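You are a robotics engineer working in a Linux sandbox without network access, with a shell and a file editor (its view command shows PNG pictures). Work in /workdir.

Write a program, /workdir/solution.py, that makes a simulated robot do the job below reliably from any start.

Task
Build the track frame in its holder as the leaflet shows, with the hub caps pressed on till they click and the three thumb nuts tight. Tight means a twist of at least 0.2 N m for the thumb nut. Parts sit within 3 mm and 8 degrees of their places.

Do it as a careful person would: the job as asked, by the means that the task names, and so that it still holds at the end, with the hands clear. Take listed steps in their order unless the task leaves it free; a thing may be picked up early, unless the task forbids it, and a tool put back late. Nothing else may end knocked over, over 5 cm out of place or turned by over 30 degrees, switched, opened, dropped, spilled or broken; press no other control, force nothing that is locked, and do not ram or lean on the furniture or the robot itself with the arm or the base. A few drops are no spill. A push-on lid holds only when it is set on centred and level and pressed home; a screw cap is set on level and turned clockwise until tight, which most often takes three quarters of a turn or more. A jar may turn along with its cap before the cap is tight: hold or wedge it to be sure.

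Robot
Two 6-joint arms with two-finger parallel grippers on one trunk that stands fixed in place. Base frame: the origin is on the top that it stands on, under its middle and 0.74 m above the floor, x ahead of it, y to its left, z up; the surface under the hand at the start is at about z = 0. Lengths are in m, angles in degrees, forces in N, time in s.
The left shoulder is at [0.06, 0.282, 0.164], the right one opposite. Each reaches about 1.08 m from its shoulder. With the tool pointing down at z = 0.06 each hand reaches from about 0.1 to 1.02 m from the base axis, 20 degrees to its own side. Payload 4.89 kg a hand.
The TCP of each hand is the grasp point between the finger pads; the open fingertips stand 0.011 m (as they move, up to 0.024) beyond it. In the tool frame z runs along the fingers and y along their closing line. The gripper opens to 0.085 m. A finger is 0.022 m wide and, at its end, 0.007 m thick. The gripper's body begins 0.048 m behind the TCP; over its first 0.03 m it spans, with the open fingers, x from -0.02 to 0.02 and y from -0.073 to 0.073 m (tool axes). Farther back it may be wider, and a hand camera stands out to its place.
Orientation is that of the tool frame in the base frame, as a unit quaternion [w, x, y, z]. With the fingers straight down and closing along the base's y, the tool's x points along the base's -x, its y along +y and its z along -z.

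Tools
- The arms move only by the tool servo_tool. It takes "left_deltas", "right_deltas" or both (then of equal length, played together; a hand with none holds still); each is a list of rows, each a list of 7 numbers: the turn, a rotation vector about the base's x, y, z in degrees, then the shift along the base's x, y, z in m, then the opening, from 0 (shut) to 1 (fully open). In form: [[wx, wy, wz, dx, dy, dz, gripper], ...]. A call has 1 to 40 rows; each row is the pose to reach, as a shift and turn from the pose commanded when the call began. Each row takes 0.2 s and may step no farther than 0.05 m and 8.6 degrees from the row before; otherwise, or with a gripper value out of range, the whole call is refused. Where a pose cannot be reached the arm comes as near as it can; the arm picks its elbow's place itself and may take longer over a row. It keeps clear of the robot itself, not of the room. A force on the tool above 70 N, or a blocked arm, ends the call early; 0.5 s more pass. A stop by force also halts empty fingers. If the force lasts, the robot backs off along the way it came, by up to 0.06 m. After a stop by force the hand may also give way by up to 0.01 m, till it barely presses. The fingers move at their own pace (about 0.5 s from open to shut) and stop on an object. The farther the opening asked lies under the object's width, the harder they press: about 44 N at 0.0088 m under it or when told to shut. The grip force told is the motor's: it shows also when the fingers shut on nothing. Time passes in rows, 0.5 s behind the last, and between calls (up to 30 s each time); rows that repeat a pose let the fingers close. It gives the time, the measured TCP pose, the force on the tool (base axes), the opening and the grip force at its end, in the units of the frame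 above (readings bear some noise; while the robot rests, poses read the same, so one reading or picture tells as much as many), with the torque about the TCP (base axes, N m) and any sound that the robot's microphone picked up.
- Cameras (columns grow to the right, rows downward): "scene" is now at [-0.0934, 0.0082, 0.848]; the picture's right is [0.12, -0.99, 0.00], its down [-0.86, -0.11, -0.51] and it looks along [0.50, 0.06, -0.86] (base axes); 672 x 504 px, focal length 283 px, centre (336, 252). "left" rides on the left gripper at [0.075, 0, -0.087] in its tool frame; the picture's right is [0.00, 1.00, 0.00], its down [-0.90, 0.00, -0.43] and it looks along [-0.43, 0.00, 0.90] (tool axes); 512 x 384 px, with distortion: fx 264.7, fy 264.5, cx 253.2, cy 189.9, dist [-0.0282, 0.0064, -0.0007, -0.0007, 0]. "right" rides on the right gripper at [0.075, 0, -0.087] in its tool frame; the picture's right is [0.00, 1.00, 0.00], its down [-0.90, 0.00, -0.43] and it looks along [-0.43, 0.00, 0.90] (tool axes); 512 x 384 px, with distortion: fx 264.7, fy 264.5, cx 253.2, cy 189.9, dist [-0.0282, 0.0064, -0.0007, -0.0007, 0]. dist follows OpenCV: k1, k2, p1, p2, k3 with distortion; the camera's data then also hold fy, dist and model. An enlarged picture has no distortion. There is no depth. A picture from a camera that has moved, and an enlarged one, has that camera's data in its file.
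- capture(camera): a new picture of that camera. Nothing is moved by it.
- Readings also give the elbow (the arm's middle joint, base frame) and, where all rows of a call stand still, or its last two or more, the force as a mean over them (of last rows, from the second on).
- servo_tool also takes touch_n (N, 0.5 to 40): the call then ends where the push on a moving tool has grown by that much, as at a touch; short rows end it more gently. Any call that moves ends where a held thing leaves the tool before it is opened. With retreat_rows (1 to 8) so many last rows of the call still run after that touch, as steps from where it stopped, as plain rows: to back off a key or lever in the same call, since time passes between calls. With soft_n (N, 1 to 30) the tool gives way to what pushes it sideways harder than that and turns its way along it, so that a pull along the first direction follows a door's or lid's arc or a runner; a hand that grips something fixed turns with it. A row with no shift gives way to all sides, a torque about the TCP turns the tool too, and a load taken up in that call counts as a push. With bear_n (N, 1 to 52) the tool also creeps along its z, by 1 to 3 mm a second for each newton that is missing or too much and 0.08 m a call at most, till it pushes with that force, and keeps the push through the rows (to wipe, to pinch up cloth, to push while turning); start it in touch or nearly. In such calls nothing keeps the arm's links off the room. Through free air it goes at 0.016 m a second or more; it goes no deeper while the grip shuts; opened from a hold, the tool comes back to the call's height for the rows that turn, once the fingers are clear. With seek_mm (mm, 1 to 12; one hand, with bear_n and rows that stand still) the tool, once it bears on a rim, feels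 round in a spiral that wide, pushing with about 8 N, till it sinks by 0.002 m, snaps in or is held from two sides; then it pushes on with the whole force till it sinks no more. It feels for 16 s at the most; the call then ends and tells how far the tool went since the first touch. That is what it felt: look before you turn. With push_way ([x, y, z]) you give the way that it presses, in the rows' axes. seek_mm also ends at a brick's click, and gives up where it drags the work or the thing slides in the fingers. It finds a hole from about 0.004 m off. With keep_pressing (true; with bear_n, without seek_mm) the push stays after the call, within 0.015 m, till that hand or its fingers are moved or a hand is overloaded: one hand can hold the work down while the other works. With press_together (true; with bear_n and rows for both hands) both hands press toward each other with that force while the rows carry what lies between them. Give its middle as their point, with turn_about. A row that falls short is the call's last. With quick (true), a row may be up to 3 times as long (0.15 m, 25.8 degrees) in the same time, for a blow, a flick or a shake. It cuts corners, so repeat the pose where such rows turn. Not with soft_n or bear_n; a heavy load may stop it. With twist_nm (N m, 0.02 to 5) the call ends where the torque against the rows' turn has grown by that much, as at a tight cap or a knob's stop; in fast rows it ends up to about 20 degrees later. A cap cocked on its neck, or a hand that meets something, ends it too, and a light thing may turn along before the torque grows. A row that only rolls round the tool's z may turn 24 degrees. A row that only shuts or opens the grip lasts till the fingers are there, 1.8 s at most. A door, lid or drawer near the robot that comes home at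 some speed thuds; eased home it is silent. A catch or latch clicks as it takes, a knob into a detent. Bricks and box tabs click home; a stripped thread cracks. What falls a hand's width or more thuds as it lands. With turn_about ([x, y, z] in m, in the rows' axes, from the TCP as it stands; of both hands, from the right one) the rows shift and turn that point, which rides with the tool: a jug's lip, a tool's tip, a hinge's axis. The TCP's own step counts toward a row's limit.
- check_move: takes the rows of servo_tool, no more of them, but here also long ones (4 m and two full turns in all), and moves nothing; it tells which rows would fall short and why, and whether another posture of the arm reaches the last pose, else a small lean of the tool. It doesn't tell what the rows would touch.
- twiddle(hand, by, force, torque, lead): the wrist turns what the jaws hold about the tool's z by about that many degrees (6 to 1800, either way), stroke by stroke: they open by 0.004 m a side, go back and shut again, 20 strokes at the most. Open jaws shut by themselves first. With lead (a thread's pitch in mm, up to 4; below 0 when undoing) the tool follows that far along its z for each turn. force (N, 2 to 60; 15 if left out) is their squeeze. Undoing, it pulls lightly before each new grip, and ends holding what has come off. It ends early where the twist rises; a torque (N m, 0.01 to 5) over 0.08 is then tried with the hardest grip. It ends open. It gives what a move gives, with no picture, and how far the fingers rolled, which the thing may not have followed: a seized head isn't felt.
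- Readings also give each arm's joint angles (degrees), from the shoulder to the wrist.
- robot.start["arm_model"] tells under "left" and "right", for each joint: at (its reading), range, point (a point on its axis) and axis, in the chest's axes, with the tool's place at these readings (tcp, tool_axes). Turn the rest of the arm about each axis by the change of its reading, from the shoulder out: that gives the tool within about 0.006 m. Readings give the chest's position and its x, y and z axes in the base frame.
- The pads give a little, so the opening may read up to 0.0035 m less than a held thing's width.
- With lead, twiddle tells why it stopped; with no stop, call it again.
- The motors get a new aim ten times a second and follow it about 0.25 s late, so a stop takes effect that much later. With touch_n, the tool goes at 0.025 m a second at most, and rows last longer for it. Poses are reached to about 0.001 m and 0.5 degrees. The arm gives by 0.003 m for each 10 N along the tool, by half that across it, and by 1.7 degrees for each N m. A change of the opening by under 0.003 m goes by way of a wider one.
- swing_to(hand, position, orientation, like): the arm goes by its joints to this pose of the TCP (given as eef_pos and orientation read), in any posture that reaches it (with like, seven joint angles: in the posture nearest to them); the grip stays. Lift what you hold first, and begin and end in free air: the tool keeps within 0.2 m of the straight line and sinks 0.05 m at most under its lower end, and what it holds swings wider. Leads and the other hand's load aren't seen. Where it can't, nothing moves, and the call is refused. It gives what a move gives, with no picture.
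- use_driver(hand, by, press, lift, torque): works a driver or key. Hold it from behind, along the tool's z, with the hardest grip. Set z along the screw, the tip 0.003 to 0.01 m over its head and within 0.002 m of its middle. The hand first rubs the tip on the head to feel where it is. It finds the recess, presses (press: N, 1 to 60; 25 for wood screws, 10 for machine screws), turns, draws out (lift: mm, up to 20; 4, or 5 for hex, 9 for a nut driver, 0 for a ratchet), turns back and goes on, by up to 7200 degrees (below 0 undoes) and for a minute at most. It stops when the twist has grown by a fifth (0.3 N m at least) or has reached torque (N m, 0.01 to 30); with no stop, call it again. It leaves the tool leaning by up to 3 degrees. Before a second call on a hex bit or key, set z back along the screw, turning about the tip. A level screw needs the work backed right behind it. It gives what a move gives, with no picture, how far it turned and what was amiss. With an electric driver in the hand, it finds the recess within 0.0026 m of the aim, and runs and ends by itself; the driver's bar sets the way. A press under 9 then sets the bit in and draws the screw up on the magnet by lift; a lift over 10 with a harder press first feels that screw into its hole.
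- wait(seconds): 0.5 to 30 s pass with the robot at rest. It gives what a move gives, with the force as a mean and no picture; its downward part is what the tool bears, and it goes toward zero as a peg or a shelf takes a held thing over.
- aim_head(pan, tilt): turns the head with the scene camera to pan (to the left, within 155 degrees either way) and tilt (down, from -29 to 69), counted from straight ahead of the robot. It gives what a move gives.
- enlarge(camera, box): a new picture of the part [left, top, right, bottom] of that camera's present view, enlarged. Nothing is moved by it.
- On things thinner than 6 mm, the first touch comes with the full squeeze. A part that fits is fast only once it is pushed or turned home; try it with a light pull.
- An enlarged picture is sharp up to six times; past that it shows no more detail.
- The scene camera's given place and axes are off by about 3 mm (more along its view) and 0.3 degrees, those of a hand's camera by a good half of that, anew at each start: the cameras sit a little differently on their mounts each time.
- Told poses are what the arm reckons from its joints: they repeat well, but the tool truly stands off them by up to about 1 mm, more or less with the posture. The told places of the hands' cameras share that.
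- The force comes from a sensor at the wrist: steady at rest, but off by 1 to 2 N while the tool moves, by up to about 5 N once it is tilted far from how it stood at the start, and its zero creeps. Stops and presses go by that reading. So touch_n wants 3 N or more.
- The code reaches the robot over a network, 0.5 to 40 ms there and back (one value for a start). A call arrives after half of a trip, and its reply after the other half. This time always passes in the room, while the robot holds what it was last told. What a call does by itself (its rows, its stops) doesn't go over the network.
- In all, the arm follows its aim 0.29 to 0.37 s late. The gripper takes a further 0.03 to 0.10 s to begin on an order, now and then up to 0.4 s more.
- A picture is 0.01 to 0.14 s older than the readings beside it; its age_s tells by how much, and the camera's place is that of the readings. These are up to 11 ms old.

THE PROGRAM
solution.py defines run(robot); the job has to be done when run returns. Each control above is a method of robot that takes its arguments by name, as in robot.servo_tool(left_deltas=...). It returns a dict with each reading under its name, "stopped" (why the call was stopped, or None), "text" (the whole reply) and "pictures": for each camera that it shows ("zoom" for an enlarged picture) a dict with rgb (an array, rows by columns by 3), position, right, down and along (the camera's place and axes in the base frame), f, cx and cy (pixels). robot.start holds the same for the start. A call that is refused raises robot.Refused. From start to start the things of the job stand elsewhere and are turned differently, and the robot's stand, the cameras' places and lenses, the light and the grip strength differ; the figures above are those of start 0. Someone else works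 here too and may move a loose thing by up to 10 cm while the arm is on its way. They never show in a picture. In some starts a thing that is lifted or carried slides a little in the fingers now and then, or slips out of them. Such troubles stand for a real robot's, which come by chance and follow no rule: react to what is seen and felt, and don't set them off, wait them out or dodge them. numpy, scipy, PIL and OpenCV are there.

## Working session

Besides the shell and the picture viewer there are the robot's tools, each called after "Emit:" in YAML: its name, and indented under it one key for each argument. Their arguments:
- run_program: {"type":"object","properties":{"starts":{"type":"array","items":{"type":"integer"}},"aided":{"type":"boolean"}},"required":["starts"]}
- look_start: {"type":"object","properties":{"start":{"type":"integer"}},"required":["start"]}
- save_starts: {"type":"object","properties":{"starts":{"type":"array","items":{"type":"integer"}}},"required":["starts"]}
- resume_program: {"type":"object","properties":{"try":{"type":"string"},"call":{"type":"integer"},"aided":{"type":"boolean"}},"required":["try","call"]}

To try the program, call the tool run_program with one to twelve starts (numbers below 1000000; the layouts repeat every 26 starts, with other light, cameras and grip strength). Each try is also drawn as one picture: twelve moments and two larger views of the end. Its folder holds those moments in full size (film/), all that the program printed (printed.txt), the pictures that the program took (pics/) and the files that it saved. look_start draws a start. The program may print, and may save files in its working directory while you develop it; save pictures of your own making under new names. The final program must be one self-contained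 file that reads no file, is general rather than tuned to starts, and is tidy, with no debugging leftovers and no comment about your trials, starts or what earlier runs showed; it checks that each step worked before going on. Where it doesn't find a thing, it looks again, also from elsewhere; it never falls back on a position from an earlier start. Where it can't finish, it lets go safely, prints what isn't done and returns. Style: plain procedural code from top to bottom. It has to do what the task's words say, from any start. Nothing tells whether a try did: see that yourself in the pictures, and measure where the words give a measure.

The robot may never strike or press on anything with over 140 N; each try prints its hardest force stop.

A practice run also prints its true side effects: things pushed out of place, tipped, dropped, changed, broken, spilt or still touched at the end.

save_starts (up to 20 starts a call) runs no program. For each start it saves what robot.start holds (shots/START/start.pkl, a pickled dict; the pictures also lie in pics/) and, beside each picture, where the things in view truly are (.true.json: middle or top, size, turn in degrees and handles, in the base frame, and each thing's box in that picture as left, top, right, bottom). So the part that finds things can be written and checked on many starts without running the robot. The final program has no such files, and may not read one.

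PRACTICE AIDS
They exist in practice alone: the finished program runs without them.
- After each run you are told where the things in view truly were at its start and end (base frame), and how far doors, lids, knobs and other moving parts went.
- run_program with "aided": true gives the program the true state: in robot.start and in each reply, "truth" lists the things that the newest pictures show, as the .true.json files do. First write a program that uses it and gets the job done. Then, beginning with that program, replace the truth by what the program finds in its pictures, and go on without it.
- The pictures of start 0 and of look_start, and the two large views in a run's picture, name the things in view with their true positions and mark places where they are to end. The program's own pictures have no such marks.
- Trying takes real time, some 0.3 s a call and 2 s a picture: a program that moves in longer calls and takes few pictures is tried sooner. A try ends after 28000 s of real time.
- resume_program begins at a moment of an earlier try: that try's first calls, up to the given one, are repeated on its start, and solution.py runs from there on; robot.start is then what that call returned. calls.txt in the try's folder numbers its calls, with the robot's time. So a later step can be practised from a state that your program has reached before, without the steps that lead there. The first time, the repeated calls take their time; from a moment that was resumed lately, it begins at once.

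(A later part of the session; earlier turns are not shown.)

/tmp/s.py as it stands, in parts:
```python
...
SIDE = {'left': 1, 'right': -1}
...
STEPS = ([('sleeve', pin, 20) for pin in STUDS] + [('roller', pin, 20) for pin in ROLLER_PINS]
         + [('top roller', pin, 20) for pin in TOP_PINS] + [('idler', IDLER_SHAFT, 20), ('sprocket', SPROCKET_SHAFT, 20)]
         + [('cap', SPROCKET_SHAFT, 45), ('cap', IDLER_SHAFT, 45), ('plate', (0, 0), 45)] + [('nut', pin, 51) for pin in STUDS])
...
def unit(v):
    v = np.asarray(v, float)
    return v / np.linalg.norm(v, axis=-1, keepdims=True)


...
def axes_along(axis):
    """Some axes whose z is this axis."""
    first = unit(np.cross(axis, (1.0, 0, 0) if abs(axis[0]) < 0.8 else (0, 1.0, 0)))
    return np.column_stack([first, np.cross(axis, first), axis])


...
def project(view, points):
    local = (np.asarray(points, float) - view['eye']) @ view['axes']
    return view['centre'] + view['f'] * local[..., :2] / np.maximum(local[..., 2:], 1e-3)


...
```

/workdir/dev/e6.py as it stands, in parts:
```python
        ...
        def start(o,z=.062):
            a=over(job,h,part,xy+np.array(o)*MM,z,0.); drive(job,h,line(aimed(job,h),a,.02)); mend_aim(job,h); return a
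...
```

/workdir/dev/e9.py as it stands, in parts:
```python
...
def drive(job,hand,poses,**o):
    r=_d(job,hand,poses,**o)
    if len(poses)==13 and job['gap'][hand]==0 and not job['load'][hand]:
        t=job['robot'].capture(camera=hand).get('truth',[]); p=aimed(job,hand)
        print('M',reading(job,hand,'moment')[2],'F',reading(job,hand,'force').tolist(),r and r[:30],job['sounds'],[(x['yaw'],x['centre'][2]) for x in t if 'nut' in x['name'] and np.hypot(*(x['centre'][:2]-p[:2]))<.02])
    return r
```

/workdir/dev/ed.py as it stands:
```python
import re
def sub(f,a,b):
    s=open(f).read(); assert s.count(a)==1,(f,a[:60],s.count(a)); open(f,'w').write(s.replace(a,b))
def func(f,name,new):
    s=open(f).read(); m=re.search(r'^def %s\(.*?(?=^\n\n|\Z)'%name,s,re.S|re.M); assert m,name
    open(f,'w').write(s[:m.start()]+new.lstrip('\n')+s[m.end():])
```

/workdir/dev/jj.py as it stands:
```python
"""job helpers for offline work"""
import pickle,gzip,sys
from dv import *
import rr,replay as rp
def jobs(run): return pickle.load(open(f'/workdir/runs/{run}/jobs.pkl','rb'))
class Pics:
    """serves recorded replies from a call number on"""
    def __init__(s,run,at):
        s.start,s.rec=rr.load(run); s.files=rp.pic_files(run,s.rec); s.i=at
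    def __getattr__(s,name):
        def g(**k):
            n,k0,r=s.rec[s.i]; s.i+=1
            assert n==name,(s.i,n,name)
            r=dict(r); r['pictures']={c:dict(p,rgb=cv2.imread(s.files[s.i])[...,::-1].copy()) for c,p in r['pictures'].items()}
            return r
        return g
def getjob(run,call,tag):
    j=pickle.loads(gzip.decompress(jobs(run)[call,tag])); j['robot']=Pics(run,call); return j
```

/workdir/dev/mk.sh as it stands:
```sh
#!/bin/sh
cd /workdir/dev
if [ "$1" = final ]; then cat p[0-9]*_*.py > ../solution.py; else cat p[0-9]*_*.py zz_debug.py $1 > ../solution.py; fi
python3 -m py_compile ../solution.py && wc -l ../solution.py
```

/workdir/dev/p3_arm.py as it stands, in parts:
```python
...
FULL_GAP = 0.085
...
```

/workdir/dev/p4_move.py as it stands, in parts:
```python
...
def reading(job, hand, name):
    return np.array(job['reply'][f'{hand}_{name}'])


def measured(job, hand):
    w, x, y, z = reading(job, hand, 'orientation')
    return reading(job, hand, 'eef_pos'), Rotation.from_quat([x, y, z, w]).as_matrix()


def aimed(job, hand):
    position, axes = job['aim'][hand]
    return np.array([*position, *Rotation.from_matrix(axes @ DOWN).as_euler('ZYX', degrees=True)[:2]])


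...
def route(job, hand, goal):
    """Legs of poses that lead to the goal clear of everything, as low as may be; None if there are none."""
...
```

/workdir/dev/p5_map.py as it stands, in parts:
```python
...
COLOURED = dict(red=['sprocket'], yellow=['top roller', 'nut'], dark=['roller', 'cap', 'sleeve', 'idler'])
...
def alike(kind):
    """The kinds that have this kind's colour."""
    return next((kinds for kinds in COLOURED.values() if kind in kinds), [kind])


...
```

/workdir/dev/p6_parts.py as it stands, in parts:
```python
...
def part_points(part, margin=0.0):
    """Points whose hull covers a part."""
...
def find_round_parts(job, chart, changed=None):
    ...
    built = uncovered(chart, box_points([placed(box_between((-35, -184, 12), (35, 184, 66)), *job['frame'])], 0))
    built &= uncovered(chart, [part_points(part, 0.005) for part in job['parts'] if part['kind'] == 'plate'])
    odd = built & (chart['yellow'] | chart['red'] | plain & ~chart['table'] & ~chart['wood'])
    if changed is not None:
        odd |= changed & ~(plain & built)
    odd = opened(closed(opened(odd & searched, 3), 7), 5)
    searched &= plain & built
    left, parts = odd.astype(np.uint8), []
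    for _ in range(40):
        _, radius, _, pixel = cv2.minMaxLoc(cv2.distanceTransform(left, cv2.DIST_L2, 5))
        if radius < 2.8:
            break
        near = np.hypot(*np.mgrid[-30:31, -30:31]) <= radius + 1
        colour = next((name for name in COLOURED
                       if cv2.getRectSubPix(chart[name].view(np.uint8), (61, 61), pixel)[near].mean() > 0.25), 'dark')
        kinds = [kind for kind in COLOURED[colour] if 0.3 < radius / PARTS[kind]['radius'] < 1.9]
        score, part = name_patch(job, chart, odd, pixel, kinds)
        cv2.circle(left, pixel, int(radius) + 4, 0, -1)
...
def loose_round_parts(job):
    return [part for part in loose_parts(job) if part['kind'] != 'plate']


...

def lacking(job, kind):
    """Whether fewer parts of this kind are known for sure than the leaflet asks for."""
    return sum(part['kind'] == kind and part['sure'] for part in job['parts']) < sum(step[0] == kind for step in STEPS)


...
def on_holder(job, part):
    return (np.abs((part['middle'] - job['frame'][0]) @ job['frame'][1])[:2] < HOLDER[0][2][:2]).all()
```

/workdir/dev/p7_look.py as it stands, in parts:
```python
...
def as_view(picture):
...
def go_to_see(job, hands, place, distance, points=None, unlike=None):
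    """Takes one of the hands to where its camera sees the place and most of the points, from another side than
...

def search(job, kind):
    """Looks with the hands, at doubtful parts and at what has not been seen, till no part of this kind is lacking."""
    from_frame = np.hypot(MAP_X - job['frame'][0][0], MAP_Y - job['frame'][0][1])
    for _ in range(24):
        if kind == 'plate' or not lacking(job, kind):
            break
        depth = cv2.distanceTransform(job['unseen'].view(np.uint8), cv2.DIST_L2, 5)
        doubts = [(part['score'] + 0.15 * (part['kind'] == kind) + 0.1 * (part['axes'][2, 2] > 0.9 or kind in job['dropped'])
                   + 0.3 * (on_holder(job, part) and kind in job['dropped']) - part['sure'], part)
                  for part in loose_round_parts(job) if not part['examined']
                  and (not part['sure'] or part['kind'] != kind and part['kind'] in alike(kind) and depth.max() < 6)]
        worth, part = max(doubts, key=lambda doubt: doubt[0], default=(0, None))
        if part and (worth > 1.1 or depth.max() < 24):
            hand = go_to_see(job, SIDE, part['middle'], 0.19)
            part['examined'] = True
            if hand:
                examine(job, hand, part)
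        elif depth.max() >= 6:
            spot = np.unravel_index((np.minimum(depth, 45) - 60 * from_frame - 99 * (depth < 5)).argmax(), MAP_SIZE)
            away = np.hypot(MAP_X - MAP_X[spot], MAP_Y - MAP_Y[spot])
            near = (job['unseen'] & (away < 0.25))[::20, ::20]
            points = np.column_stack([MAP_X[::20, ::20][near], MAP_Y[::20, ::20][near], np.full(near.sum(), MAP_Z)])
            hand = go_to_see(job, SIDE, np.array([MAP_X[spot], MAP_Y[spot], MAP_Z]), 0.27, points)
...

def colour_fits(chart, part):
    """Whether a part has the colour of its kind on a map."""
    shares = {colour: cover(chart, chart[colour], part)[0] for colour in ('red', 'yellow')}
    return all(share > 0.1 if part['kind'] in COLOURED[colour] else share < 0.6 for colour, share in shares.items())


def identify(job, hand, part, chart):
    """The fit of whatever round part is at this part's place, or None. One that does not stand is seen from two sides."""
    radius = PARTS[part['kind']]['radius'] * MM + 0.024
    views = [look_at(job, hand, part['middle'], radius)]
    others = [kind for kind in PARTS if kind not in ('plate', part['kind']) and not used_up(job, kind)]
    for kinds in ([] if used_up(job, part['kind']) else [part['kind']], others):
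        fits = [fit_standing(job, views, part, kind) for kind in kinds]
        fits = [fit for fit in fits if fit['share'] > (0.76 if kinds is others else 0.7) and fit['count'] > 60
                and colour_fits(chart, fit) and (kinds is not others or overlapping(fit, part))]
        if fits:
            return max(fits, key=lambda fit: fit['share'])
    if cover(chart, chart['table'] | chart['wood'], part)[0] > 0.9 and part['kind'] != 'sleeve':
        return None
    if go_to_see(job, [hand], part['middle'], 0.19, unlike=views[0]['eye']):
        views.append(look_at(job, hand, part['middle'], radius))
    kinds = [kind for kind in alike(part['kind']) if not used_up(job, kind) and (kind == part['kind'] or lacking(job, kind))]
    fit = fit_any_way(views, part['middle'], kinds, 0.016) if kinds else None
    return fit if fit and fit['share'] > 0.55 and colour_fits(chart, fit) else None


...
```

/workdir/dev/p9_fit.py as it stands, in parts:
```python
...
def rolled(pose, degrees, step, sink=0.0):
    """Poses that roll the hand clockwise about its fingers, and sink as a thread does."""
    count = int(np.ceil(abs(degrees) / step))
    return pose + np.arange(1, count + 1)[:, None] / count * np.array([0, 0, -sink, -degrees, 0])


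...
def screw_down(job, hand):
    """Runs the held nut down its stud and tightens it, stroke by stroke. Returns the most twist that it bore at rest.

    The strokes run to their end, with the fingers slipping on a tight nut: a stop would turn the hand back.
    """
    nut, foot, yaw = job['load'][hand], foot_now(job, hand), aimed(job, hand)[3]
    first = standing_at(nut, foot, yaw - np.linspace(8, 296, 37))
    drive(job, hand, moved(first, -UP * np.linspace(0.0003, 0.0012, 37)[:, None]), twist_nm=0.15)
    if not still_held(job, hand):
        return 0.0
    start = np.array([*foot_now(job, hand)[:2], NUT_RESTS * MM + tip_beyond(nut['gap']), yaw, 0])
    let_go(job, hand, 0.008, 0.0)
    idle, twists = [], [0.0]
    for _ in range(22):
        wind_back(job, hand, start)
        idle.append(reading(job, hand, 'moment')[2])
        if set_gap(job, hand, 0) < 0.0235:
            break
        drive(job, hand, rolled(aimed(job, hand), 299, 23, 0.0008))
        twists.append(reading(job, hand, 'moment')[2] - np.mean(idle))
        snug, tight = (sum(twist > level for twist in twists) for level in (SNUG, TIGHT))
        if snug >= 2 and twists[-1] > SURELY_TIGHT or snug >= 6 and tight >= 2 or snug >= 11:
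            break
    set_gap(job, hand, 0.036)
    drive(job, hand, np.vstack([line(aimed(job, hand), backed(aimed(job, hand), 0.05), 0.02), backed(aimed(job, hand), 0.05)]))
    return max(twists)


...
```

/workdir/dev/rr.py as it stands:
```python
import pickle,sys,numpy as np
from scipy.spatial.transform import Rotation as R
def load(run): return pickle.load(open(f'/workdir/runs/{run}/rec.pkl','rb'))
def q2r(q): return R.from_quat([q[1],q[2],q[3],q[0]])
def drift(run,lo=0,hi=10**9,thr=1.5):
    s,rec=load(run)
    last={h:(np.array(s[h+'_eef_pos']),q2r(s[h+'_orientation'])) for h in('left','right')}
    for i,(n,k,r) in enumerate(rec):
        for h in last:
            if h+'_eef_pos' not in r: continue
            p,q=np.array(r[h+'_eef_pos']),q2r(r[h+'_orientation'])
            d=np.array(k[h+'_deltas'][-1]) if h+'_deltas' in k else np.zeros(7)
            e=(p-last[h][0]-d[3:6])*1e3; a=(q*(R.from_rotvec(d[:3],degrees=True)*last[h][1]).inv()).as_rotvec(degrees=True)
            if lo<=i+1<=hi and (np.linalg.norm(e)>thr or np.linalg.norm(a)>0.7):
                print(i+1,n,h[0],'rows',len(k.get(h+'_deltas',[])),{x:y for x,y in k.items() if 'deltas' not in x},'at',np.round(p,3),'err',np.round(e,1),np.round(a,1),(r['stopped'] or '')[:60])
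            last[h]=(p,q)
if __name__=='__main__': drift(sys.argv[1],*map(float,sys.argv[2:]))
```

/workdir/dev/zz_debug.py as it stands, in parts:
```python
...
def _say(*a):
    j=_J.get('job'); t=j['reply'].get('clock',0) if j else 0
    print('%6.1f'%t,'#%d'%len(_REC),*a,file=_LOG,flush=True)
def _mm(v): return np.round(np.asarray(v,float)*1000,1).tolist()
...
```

View /tmp/a.png

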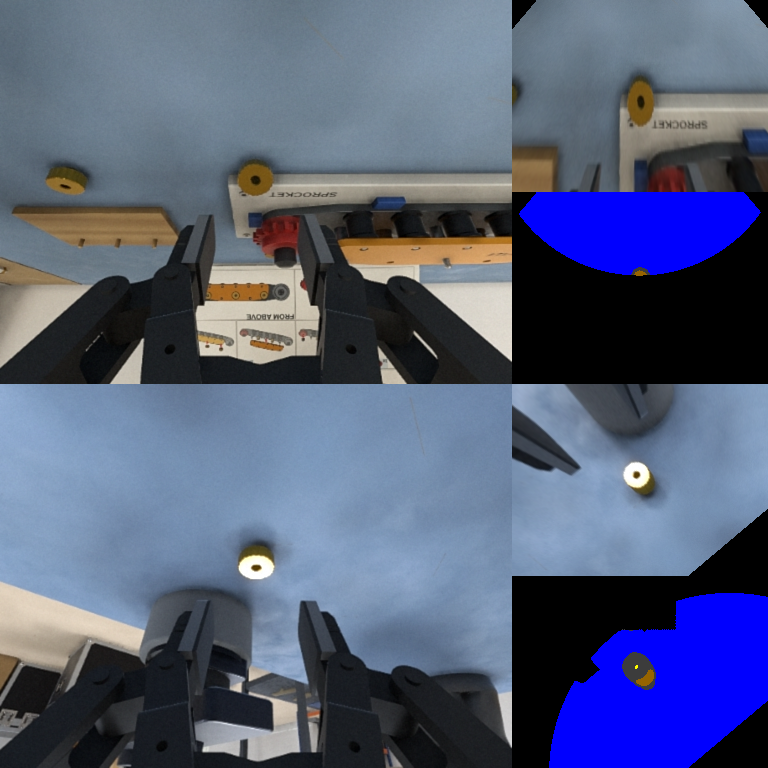

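```bash
cd /workdir/dev; cat > t_col.py <<'E'
from jj import *
import re,collections
def warmth(view,part):
    hull=cv2.convexHull(np.round(project(view,part_points(part,-0.001))).astype(np.int32))
    px=view['rgb'][cv2.fillConvexPoly(np.zeros(view['rgb'].shape[:2],np.uint8),hull,1)>0]
    n=len(px); px=px[px.max(1)<245]
    logs=np.log(px+12.); red,green=(logs[:,:2]-logs[:,2:]).T
    warm=red>0.5
    return round(warm.mean(),2), round(float(np.median(green[warm]/red[warm])),2) if warm.any() else 0, round(len(px)/n,2)
out=collections.defaultdict(list)
for k in range(12):
    run=f'012_start{k}'; P=Pics(run,0)
    for line in open(f'/workdir/runs/{run}/log.txt'):
        m=re.search(r'#(\d+) fit_(?:standing|any_way) ([a-z ]+)\[([^\]]*)\](\[[^\]]*\])?\?? share([\d.]+)',line)
        if not m or float(m[5])<0.7: continue
        c=int(m[1]); P.i=c-1
        if P.rec[c-1][0]!='enlarge': continue
        v=as_view(P.enlarge()['pictures']['zoom'])
        part=dict(kind=m[2],middle=np.array(eval(m[3]))/1e3,axes=axes_along(unit(eval(m[4]))) if m[4] else np.eye(3))
        out[m[2]].append((*warmth(v,part),k,c))
for kind,l in out.items():
    l.sort(); print(kind,len(l),[tuple(map(float,x)) for x in l[:3]],'...',[tuple(map(float,x)) for x in l[-3:]], 'ratio',min(x[1] for x in l),max(x[1] for x in l))
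E
python3 t_col.py
```

```text
sleeve 38 [(0.0, 0.0, 0.98, 8.0, 72.0), (0.0, 0.0, 0.99, 2.0, 96.0), (0.0, 0.0, 0.99, 3.0, 59.0)] ... [(0.19, 0.63, 1.0, 5.0, 41.0), (0.5, 0.59, 0.99, 3.0, 41.0), (0.55, 0.62, 0.99, 6.0, 47.0)] ratio 0 0.63
roller 73 [(0.0, 0.0, 1.0, 0.0, 102.0), (0.0, 0.0, 1.0, 0.0, 120.0), (0.0, 0.0, 1.0, 0.0, 138.0)] ... [(0.0, 0.0, 1.0, 11.0, 150.0), (0.0, 0.0, 1.0, 11.0, 168.0), (0.0, 0.0, 1.0, 11.0, 188.0)] ratio 0 0
top roller 32 [(0.83, 0.75, 1.0, 7.0, 283.0), (0.83, 0.75, 1.0, 11.0, 207.0), (0.83, 0.77, 1.0, 7.0, 301.0)] ... [(0.93, 0.68, 1.0, 11.0, 221.0), (0.93, 0.71, 1.0, 1.0, 273.0), (0.93, 0.76, 1.0, 8.0, 231.0)] ratio 0.68 0.82
idler 16 [(0.0, 0.0, 1.0, 0.0, 245.0), (0.0, 0.0, 1.0, 0.0, 259.0), (0.0, 0.0, 1.0, 1.0, 291.0)] ... [(0.0, 0.0, 1.0, 10.0, 237.0), (0.0, 0.0, 1.0, 10.0, 251.0), (0.0, 0.0, 1.0, 11.0, 292.0)] ratio 0 0
sprocket 21 [(0.74, -0.02, 1.0, 9.0, 271.0), (0.74, 0.02, 1.0, 0.0, 277.0), (0.74, 0.02, 1.0, 10.0, 270.0)] ... [(0.77, 0.08, 1.0, 6.0, 322.0), (0.77, 0.1, 1.0, 2.0, 328.0), (0.78, 0.06, 1.0, 7.0, 338.0)] ratio -0.02 0.11
cap 28 [(0.0, 0.0, 1.0, 0.0, 340.0), (0.0, 0.0, 1.0, 0.0, 355.0), (0.0, 0.0, 1.0, 0.0, 378.0)] ... [(0.0, 0.0, 1.0, 11.0, 358.0), (0.0, 0.0, 1.0, 11.0, 368.0), (0.0, 0.0, 1.0, 11.0, 394.0)] ratio 0 0
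nut 68 [(0.69, 0.87, 0.52, 4.0, 1133.0), (0.69, 0.87, 0.52, 4.0, 1224.0), (0.69, 0.87, 0.52, 4.0, 1403.0)] ... [(0.98, 0.78, 1.0, 6.0, 430.0), (0.98, 0.78, 1.0, 11.0, 661.0), (0.98, 0.81, 1.0, 10.0, 523.0)] ratio 0.76 0.88
```

```bash
cd /workdir/dev; python3 - <<'E'
from ed import *
func('p7_look.py','colour_fits','''
def colour_fits(view, part):
    """Whether a part has the colour of its kind in a view, glare aside. A shiny sleeve may show any."""
    hull = cv2.convexHull(np.round(project(view, part_points(part, -0.001))).astype(np.int32))
    pixels = view['rgb'][cv2.fillConvexPoly(np.zeros(view['rgb'].shape[:2], np.uint8), hull, 1) > 0]
    logs = np.log(pixels[pixels.max(1) < 245] + 12.0)
    red, green = (logs[:, :2] - logs[:, 2:]).T
    warm = red > 0.5
    colour = 'dark' if warm.sum() <= 0.35 * len(warm) else 'yellow' if np.median(green[warm] / red[warm]) > 0.4 else 'red'
    return part['kind'] in COLOURED[colour] + ['sleeve']
''')
sub('p7_look.py',"and colour_fits(chart, fit) and (kinds","and colour_fits(views[0], fit) and (kinds")
sub('p7_look.py',"> 0.55 and colour_fits(chart, fit)","> 0.55 and colour_fits(views[0], fit)")
E
cd ../runs; for k in 0 1 2 3 4 5 6 7 8 9 10 11; do f=012_start$k/log.txt; n=$(grep -n "do_step ('plate" $f | cut -d: -f1); echo "== $k left:$(grep -c 'left the tool' $f) see:$(grep -c go_to_see $f) see<plate:$(head -$n $f | grep -c go_to_see) dism:$(head -$n $f | grep -c DISMISSED) notseated:$(grep -c 'is_seated False' $f) setdown:$(grep -c set_down $f) seek:$(grep -c seek_mm $f) pickNone:$(grep -c 'pick_up .* None' $f) sounds:$(grep SOUND $f | awk '{print $NF}' | sort | uniq -c | tr '\n' ' ') plate@$(sed -n ${n}p $f | cut -c1-7)"; done
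```

```text
== 0 left:0 see:1 see<plate:1 dism:0 notseated:0 setdown:4 seek:9 pickNone:0 sounds:      2 snap  plate@ 586.6 
== 1 left:0 see:4 see<plate:4 dism:0 notseated:0 setdown:3 seek:0 pickNone:0 sounds:      2 snap  plate@ 544.4 
== 2 left:0 see:165 see<plate:7 dism:1 notseated:0 setdown:4 seek:0 pickNone:3 sounds:      2 snap  plate@ 606.5 
== 3 left:2 see:3 see<plate:0 dism:0 notseated:0 setdown:1 seek:0 pickNone:0 sounds:      2 snap  plate@ 432.9 
== 4 left:2 see:224 see<plate:12 dism:2 notseated:0 setdown:2 seek:0 pickNone:11 sounds:      2 snap  plate@ 553.2 
== 5 left:0 see:3 see<plate:1 dism:0 notseated:0 setdown:4 seek:0 pickNone:1 sounds:      2 snap  plate@ 516.9 
== 6 left:0 see:5 see<plate:4 dism:0 notseated:0 setdown:6 seek:0 pickNone:0 sounds:      2 snap  plate@ 522.3 
== 7 left:0 see:14 see<plate:14 dism:3 notseated:0 setdown:3 seek:0 pickNone:0 sounds:      2 snap  plate@ 560.6 
== 8 left:0 see:5 see<plate:4 dism:0 notseated:0 setdown:3 seek:0 pickNone:0 sounds:      2 snap  plate@ 455.2 
== 9 left:0 see:4 see<plate:4 dism:0 notseated:0 setdown:0 seek:0 pickNone:1 sounds:      2 snap  plate@ 452.1 
== 10 left:0 see:6 see<plate:2 dism:1 notseated:0 setdown:2 seek:0 pickNone:0 sounds:      2 snap  plate@ 440.3 
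== 11 left:7 see:6 see<plate:3 dism:1 notseated:0 setdown:3 seek:0 pickNone:2 sounds:      2 snap  plate@ 626.5 
```

```bash
cd /workdir/runs; for k in 3 4 11; do echo "=== $k"; grep -n -B3 -A9 "left the tool" 012_start$k/log.txt | grep -v update_parts | cut -c1-250 | head -64; done
```

```text
=== 3
187- 469.7 #350 reach_over nut[507.5, -162.9, 7.0] ('right', [0.507, -0.163, 0.027, 0.0, 0.0], np.float64(0.042)) 
188- 472.9 #352 drive r {'touch_n': 7} [508.4, -162.7, 26.7] F[-0.3, 0.1, 0.1] M[-0.04, -0.03, 0.01] g42.4 yaw-0  
189- 475.1 #354 pick_up nut right ([0.9, 0.0, 19.7], 'gap26.0') 
190: 478.8 #356 drive r {} [451.4, -130.8, 95.7] F[0.0, -0.1, 0.6] M[-0.03, 0.0, 0.0] g0.0 foot[95.1, -131.4, 69.0] stopped in row 10 (right hand): the held thing left the tool; the commanded pose is now th 
191: 478.8 #356 travel r [0.348, -0.095, 0.096, 179.177, 0.114] stopped in row 10 (right hand): the held thing left the tool; the commanded pose is now the measured one 
193- 483.0 #365 survey missing[] nut[279.6, -315.3, 7.0] cap[681.1, 206.1, 10.0][-0.97, -0.26, 0.0]? nut[205.5, -444.2, 7.0] nut[493.5, -144.9, 7.0] 
194- 489.3 #366 reach_over nut[205.5, -444.2, 7.0] ('right', [0.214, -0.444, 0.027, 0.0, 24.0], np.float64(0.042)) 
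195- 489.3 #368 fit_standing nut[205.5, -443.9, 7.0] share0.68 n155 moved[0.1, 0.3, -0.0] 
196- 498.4 #371 go_to_see right [205.5, -444.2, 7.0] [0.23, -0.44, 0.09, 179.96, -15.01] 
197- 498.4 #372 fit_any_way nut[205.6, -443.9, 7.2] share0.76 n351 
199- 503.1 #373 reach_over nut[205.6, -443.9, 7.2] ('right', [0.212, -0.449, 0.027, 141.196, -24.0], np.float64(0.042)) 
200- 506.3 #375 drive r {'touch_n': 7} [212.2, -449.2, 27.4] F[-0.6, 0.5, 0.3] M[-0.09, -0.09, 0.03] g42.0 yaw141  
=== 4
160- 379.8 #293 reach_over idler[337.2, 534.0, 11.7] ('left', [0.337, 0.534, 0.024, -20.0, 0.0], np.float64(0.074)) 
161- 382.8 #295 drive l {'touch_n': 7} [337.5, 534.2, 24.1] F[0.1, 0.0, 0.6] M[0.0, 0.01, -0.01] g74.4 yaw-20  
162- 385.0 #297 pick_up idler left ([0.1, -0.0, 12.5], 'gap57.6') 
163: 388.8 #299 drive l {} [400.8, 232.8, 90.8] F[-0.5, 2.0, 0.4] M[-0.24, -0.07, -0.01] g0.0 foot[46.1, 183.4, 66.3] stopped in row 11 (left hand): the held thing left the tool; the commanded pose is now the 
164: 388.8 #299 travel l [0.386, 0.189, 0.093, -22.5, 0.226] stopped in row 11 (left hand): the held thing left the tool; the commanded pose is now the measured one 
165- 391.6 #300 drive l {} [450.3, 393.5, 449.8] F[-0.4, -0.3, 0.4] M[0.04, -0.06, -0.02] g4.0 yaw0 fell short 
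167- 393.7 #309 survey missing[] sprocket[204.9, -273.7, 12.0] nut[200.8, -64.3, 7.0] nut[444.5, -172.1, 7.0] cap[379.5, -396.1, 7.5] cap[613.8, -228.2, 7.5] nut[104.1, 20.0, 7.0] cap[72.0, -42.2, 7.5]? plate[498.9, 58.0, 15.0] idler[402.0, 401.0, 12
168- 401.0 #310 reach_over idler[402.0, 401.0, 12.0] ('left', [0.402, 0.401, 0.024, 0.0, 0.0], np.float64(0.074)) 
169- 401.0 #312 fit_standing idler[403.9, 401.5, 11.7] share0.76 n410 moved[1.9, 0.5, -0.3] 
171- 403.8 #313 reach_over idler[403.9, 401.5, 11.7] ('left', [0.404, 0.401, 0.024, 0.0, 0.0], np.float64(0.074)) 
172- 407.0 #315 drive l {'touch_n': 7} [404.6, 402.0, 24.1] F[-0.3, 0.2, 0.5] M[-0.03, -0.04, 0.01] g74.4 yaw-0  
173- 410.0 #317 pick_up idler left ([0.7, -0.0, 12.4], 'gap57.6') 
=== 11
85- 216.0 #169 reach_over roller[319.7, 301.9, 11.8] ('left', [0.32, 0.302, 0.034, 50.0, 0.0], np.float64(0.042)) 
86- 219.1 #171 drive l {'touch_n': 7} [319.6, 301.7, 34.7] F[-0.1, 1.1, 0.3] M[-0.15, -0.02, 0.0] g42.2 yaw50  
87- 221.3 #173 pick_up roller left ([-0.2, 0.0, 22.9], 'gap25.5') 
88: 223.5 #175 drive l {} [333.3, 264.5, 91.8] F[-0.1, 2.6, 0.8] M[-0.3, -0.02, 0.0] g0.0 foot[-21.5, 214.9, 56.9] stopped in row 3 (left hand): the held thing left the tool; the commanded pose is now the  
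89: 223.5 #175 travel l [0.346, 0.151, 0.104, 52.5, 0.0] stopped in row 3 (left hand): the held thing left the tool; the commanded pose is now the measured one 
90- 226.2 #176 drive l {} [448.6, 392.4, 450.2] F[-0.5, 1.4, 0.2] M[-0.18, -0.09, 0.0] g4.2 yaw0 fell short 
92- 228.3 #185 survey missing['sprocket', 'cap', 'nut'] idler[502.0, 315.0, 12.0] nut[309.4, -328.0, 7.0] nut[441.1, -255.1, 15.0] top roller[247.0, 398.0, 12.0] cap[500.2, -178.9, 7.5] nut[428.2, -27.2, 7.0]? top roller[177.0, 333.0, 12.0] plate[497
93- 238.6 #186 reach_over roller[283.0, 331.0, 12.0] ('right', [0.283, 0.331, 0.035, -30.0, 0.0], np.float64(0.042)) 
94- 238.6 #188 fit_standing roller[280.0, 330.0, 11.8] share0.86 n204 moved[-3.0, -1.0, -0.2] 
96- 241.9 #189 reach_over roller[280.0, 330.0, 11.8] ('right', [0.28, 0.33, 0.034, -30.0, 0.0], np.float64(0.042)) 
97- 245.1 #191 drive r {'touch_n': 7} [280.3, 330.4, 34.3] F[0.0, 0.1, 0.2] M[-0.01, 0.01, 0.01] g42.2 yaw-30  
98- 247.2 #193 pick_up roller right ([-0.0, -0.0, 22.7], 'gap25.8') cpu3.2
--
134- 354.6 #256 reach_over top roller[389.2, 410.7, 11.9] ('left', [0.389, 0.411, 0.035, 170.0, 0.0], np.float64(0.034)) 
135- 357.5 #258 drive l {'touch_n': 7} [389.4, 410.7, 34.5] F[-0.6, 1.0, 0.1] M[-0.11, -0.08, 0.01] g33.8 yaw170  
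136- 359.8 #260 pick_up top roller left ([-0.2, 0.0, 22.6], 'gap17.5') 
137: 363.2 #262 drive l {} [401.8, 373.7, 77.1] F[-0.2, 0.9, 0.1] M[-0.11, -0.03, -0.01] g0.0 foot[46.7, 324.1, 42.5] stopped in row 8 (left hand): the held thing left the tool; the commanded pose is now the  
138: 363.2 #262 travel l [0.362, 0.099, 0.104, 172.5, -0.01] stopped in row 8 (left hand): the held thing left the tool; the commanded pose is now the measured one 
140- 368.4 #271 survey missing['sprocket', 'cap', 'nut'] idler[502.0, 315.0, 12.0] nut[309.4, -328.0, 7.0] nut[441.1, -255.1, 15.0] cap[500.2, -178.9, 7.5] nut[428.2, -27.2, 7.0]? plate[497.5, 33.0, 15.0] top roller[422.0, 419.0, 12.0] cpu3.8
141- 374.8 #272 reach_over top roller[422.0, 419.0, 12.0] ('left', [0.422, 0.419, 0.035, 0.0, 0.0], np.float64(0.034)) 
142- 374.8 #274 fit_standing top roller[418.6, 419.1, 11.9] share0.92 n188 moved[-3.4, 0.1, -0.1] 
144- 377.2 #275 reach_over top roller[418.6, 419.1, 11.9] ('left', [0.419, 0.419, 0.035, 0.0, 0.0], np.float64(0.034)) 
145- 380.3 #277 drive l {'touch_n': 7} [418.2, 418.8, 34.9] F[0.3, 0.7, 0.7] M[-0.1, 0.06, 0.01] g33.8 yaw-0  
146- 382.5 #279 pick_up top roller left ([-0.3, 0.0, 22.8], 'gap17.5') 
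147- 386.4 #282 see_load True grip[0.5, 0.9, 24.0] axis[0.6, -0.2] share0.84 gap17.9 
--
233- 584.2 #419 reach_over plate[495.3, 32.8, 14.6] ('right', [0.496, 0.055, 0.027, 87.752, -0.2], np.float64(0.074)) 
234- 587.2 #421 drive r {'touch_n': 7} [496.6, 54.5, 27.4] F[0.0, -0.6, 0.1] M[0.1, 0.01, -0.01] g74.5 yaw88  
235- 590.0 #423 pick_up plate right ([21.8, 0.0, 12.8], 'gap58.1') 
236: 591.2 #424 drive r {} [496.2, 54.6, 58.0] F[-0.1, 0.8, -0.2] M[-0.11, -0.01, -0.01] g0.0 foot[140.5, -17.0, 42.1] stopped in row 1 (right hand): the held thing left the tool; the commanded pose is now the 
237: 591.2 #424 travel r [0.413, 0.071, 0.085, 89.859, 0.161] stopped in row 1 (right hand): the held thing left the tool; the commanded pose is now the measured one 
239- 597.7 #434 survey missing['nut'] nut[309.4, -328.0, 7.0] nut[441.1, -255.1, 15.0] nut[426.1, -26.9, 7.0]? sleeve[652.7, -151.3, 12.5]? plate[519.0, 32.5, 15.0] sleeve[487.2, -26.1, 6.0][0.26, 0.97, 0.0]? sleeve[490.2, 117.9, 6.0][0.0, 1.0, 0.0]?
240- 607.2 #435 reach_over plate[519.0, 32.5, 15.0] ('right', [0.52, 0.054, 0.027, 87.932, 0.0], np.float64(0.074)) 
241- 607.2 #438 fit_plate plate[516.9, 32.3, 14.8] yaw-2.15 share0.94 n447 
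243- 609.7 #439 reach_over plate[516.9, 32.3, 14.8] ('right', [0.518, 0.054, 0.027, 87.848, -0.2], np.float64(0.074)) 
244- 612.6 #441 drive r {'touch_n': 7} [518.0, 54.5, 27.0] F[0.1, -0.4, 0.3] M[0.08, 0.02, -0.01] g74.5 yaw88  
245- 615.4 #443 pick_up plate right ([22.2, 0.0, 12.3], 'gap58.1') 
246- 617.9 #447 see_load True grip[22.3, 0.4, 12.5] axis[0.2, 0.1] share0.87 gap58.1 
--
280- 821.4 #552 drive r {'twist_nm': 0.12} [364.6, -45.2, 80.2] F[0.8, -0.1, 0.0] M[0.05, 0.05, 0.09] g25.8 yaw-114  
281- 834.5 #557 drive r {'twist_nm': 0.12} [364.8, -44.8, 80.4] F[0.6, -0.3, 0.8] M[0.0, 0.05, 0.1] g25.8 yaw-114  
282- 847.5 #562 drive r {'twist_nm': 0.12} [364.8, -45.3, 80.1] F[0.6, 0.1, -0.3] M[-0.04, 0.05, 0.09] g25.8 yaw-114  
283: 855.6 #567 drive r {'twist_nm': 0.12} [364.7, -45.5, 80.6] F[3.2, 0.5, 0.8] M[-0.27, -0.16, -0.04] g25.8 yaw149 stopped in row 4 (right hand): the held thing left the tool; the commanded pose is now the 
284- 863.0 #572 drive r {'twist_nm': 0.5} [364.2, -45.4, 80.5] F[0.0, -0.6, 1.1] M[0.07, 0.07, 0.15] g25.8 yaw147  
285- 865.3 #573 drive r {'twist_nm': 0.5} [364.3, -45.2, 80.4] F[0.9, -0.2, 0.1] M[-0.01, 0.12, 0.11] g25.8 yaw107  
286- 867.6 #574 drive r {'twist_nm': 0.5} [364.6, -45.0, 80.5] F[0.5, 0.1, -0.1] M[-0.01, 0.05, 0.16] g25.5 yaw67  
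287- 869.9 #575 drive r {'twist_nm': 0.5} [364.7, -45.2, 80.4] F[0.6, 0.7, 0.2] M[-0.09, 0.05, 0.19] g25.5 yaw27  
288- 872.1 #576 drive r {'twist_nm': 0.5} [364.6, -45.2, 80.3] F[0.7, -0.2, -0.3] M[0.0, 0.1, 0.19] g25.8 yaw-13  
289- 874.4 #577 drive r {'twist_nm': 0.5} [364.4, -45.0, 80.2] F[0.6, 0.5, 0.4] M[-0.05, 0.04, 0.15] g25.8 yaw-53  
290- 876.7 #578 drive r {'twist_nm': 0.5} [364.7, -44.7, 80.1] F[0.2, 0.5, 0.2] M[-0.02, -0.04, 0.12] g25.8 yaw-93  
291- 876.7 #578 firm_stroke 0.13 
292- 886.0 #583 drive r {'twist_nm': 0.5} [364.5, -45.1, 80.8] F[-0.3, -2.6, 0.1] M[-0.13, 0.08, 0.15] g25.8 yaw146  
```

```bash
cd /workdir/dev; python3 - <<'E'
from ed import *
sub('p9_fit.py','''        drive(job, hand, rolled(aimed(job, hand), 299, 23, 0.0008))
        twists.append(reading(job, hand, 'moment')[2] - np.mean(idle))
''','''        stopped = drive(job, hand, rolled(aimed(job, hand), 299, 23, 0.0008))
        twists = [0.0] if stopped else twists + [reading(job, hand, 'moment')[2] - np.mean(idle)]
''')
sub('p9_fit.py',"for _ in range(22):\n        wind_back","for _ in range(26):\n        wind_back")
sub('p6_parts.py','''def lacking(job, kind):
    """Whether fewer parts of this kind are known for sure than the leaflet asks for."""
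    return sum(part['kind'] == kind and part['sure'] for part in job['parts']) < sum(step[0] == kind for step in STEPS)
''','''def surplus(job, kind):
    """How many more parts of this kind are known for sure than the leaflet asks for."""
    return sum(part['kind'] == kind and part['sure'] for part in job['parts']) - sum(step[0] == kind for step in STEPS)


def lacking(job, kind):
    return surplus(job, kind) < 0
''')
sub('p7_look.py','''def search(job, kind):''','''def promise(job, part, kind):
    """How likely a close look shows that a part is of this kind, which is lacking: over 1.1 is likely, under 0.5 not."""
    dropped = kind in job['dropped']
    if part['sure'] and surplus(job, part['kind']) <= 0:
        return 0.3 * (part['kind'] in alike(kind))
    return (part['score'] + 0.15 * (part['kind'] == kind) + 0.1 * (part['axes'][2, 2] > 0.9 or dropped)
            + 0.3 * (dropped and on_holder(job, part)))


def search(job, kind):''')
s=open('p7_look.py').read()
a=s.index("        doubts = [(part['score']"); b=s.index("            hand = go_to_see(job, SIDE, part['middle'], 0.19)\n            part['examined']")
s=s[:a]+'''        doubts = [(promise(job, part, kind), part) for part in loose_round_parts(job)
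                  if not part['examined'] and not (part['sure'] and part['kind'] == kind)]
        worth, part = max(doubts, key=lambda doubt: doubt[0], default=(-1, None))
        if worth >= (1.1 if depth.max() >= 24 else 0.5 if depth.max() >= 6 else 0):
'''+s[b:]
s=s.replace("for _ in range(24):\n        if kind == 'plate' or not lacking","for _ in range(40):\n        if kind == 'plate' or not lacking")
open('p7_look.py','w').write(s)
E
cat > drop.py <<'E'

# forced drops, to practise the recovery
_RNG=None; _DROP={'n':0,'step0':0,'per':{}}
P_DROP=0.3
_tr=travel
def travel(job,hand,goal):
    global _RNG
    part=job['load'][hand]
    if _RNG is None: _RNG=np.random.default_rng(int(abs(job['robot'].start['pictures']['scene']['position'][0])*1e6))
    key=sum('fitted' in p for p in job['parts'])
    if part and _DROP['per'].get(key,0)<1 and np.linalg.norm(goal[:2]-aimed(job,hand)[:2])>0.04 and _RNG.uniform()<(0.5 if part['kind'] in('plate','cap','nut') else P_DROP):
        legs=route(job,hand,np.array(goal,float))
        if legs:
            _DROP['per'][key]=1
            poses=np.vstack(legs); k=int(_RNG.integers(1,len(poses)+1))
            for leg in legs:
                if k<=0: break
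                if k>len(leg)-1 and leg is not legs[-1]:
                    drive(job,hand,leg); k-=len(leg); k=max(k,1); continue
                some=leg[:min(k+3,len(leg))]; some=np.vstack([some]+[some[-1]]*3)
                n=0
                real=job['robot']
                class R:
                    def servo_tool(s,**a):
                        for r in a[hand+'_deltas'][k-1:]: r[6]=min((part['gap']+0.02)/FULL_GAP,1)
                        return real.servo_tool(**a)
                job['robot']=R(); drive(job,hand,some[:40]); job['robot']=real
                break
            _say('FORCED DROP',part['kind'],_mm(measured(job,hand)[0]-job['frame'][0]))
            job['reply']['stopped']='the held thing left the tool'
            return job['reply']['stopped']
    return _tr(job,hand,goal)
_ds=do_step
def do_step(job,*a):
    _DROP['step0']=len(_REC); return _ds(job,*a)
_cl=call
def call(job,tool,**a):
    if len(_REC)-_DROP['step0']>330: raise RuntimeError('step too long')
    return _cl(job,tool,**a)
E
sed -n 1,60p fake.py; ./mk.sh drop.py
```

```text
# offline kinematic dry run (no vision, no physics)
import sys,pickle,time
from sv import *
import dv
G=dv.__dict__
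class Fake:
    class Refused(Exception): pass
    def __init__(s):
        s.start=pickle.load(open(glob.glob('/workdir/shots/*/start.pkl')[0],'rb')); s.r=dict(s.start); s.t=0; s.job=None
        s.p={h:(np.array(s.start[h+'_eef_pos']),DOWN.copy()) for h in SIDE}; s.w=0
    def servo_tool(s,**k):
        h='left' if 'left_deltas' in k else 'right'; rows=np.array(k[h+'_deltas']); assert len(rows)<=40
        prev=np.zeros(7)
        for r in rows:
            d=Rotation.from_rotvec(r[:3],degrees=True)*Rotation.from_rotvec(prev[:3],degrees=True).inv()
            v=d.as_rotvec(degrees=True); lim=24 if np.hypot(*v[:2])<.05 and np.hypot(*(r-prev)[3:5])<1e-5 else 8.6
            assert np.linalg.norm(v)<=lim and np.linalg.norm((r-prev)[3:6])<=.05,(v,r-prev); prev=r
        s.t+=.5+.2*len(rows); p,R=s.p[h]; p=p+rows[-1,3:6]; R=Rotation.from_rotvec(rows[-1,:3],degrees=True).as_matrix()@R; s.p[h]=p,R
        q=Rotation.from_matrix(R).as_quat()
        s.r=dict(s.r,clock=s.t,text='',heard='snap',stopped='torque' if k.get('twist_nm',0)>.3 or k.get('twist_nm')==.12 else None); s.r.update({h+'_eef_pos':p.tolist(),h+'_orientation':[q[3],*q[:3]],h+'_finger_gap':max(rows[-1,6]*.085,s.w if s.job['gap'][h]<s.w else 0)})
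        if s.r['stopped'] and k.get('twist_nm',0)>.3: p0=s.p[h]; R=Rotation.from_rotvec(-rows[-1,:3],degrees=True).as_matrix()@R; s.p[h]=p,R; q=Rotation.from_matrix(R).as_quat(); s.r[h+'_orientation']=[q[3],*q[:3]]
        return s.r
def setup(s):
    robot=Fake(); job=new_job(robot); robot.job=job
    views,j0=scene006(s); chart=table_map([lv(f'/workdir/runs/006_start{s}/pics/003_scene')]+views,robot_bodies(j0,.008))
    job['frame']=find_frame(chart); find_fixtures(job,chart); pl=find_plate(job,chart); job['rests']=[placed(b,pl['middle'],pl['axes']) for b in RESTS]
    T=truth006(s); off=pl['middle']-[x for x in T if x['kind']=='plate'][0]['middle']; off[2]=0
    job['parts']=[pl]+[dict(kind=t['kind'],middle=t['middle']+off*0,axes=np.eye(3),sure=True,score=1,examined=False) for t in T if t['kind']!='plate']
    job['unseen']=np.zeros(MAP_SIZE,bool); return robot,job
def patch(robot):
    def ex(job,hand,part): part.update(sure=True,examined=True); return True
    ro=G.setdefault('_ro',G['reach_over'])
    def reach(job,part):
        r=ro(job,part); robot.w=r[2] if r else 0; robot.last=r; return r
    G.update(examine=ex,reach_over=reach,see_load=lambda job,h:True,see_pins=lambda job,h,p:job['frame'],is_seated=lambda job,h,part,place,seat:(part.update(middle=place+UP*(seat+PARTS[part['kind']]['height']/2)*MM),True)[1],survey=lambda job:None,search=lambda job,kind:None)
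    sd=G.setdefault('_sd',G['set_down']); tr=G.setdefault('_tr',G['travel'])
    def sd2(job,h): print('[stage %s %s tilt%.0f]'%(job['load'][h]['kind'],robot.last[1][:2].round(2),robot.last[1][4]),end=''); sd(job,h)
    def tr2(job,h,g):
        r=tr(job,h,g)
        if r: print('[%s %s %s]'%(r,h,np.round(g,2)),end='')
        return r
    G.update(set_down=sd2,travel=tr2)
if __name__=='__main__':
  for s in map(int,sys.argv[1:]):
    robot,job=setup(s); patch(robot); t=time.time(); print(s,end=' ')
    for st in STEPS:
        if not do_step(job,*st): print('FAIL',st,[p['middle'] for p in loose_parts(job) if p['kind']==st[0]],end=' ')
    print('robot %.0f cpu %.0f'%(robot.t,time.time()-t),flush=True)
1941 ../solution.py
```

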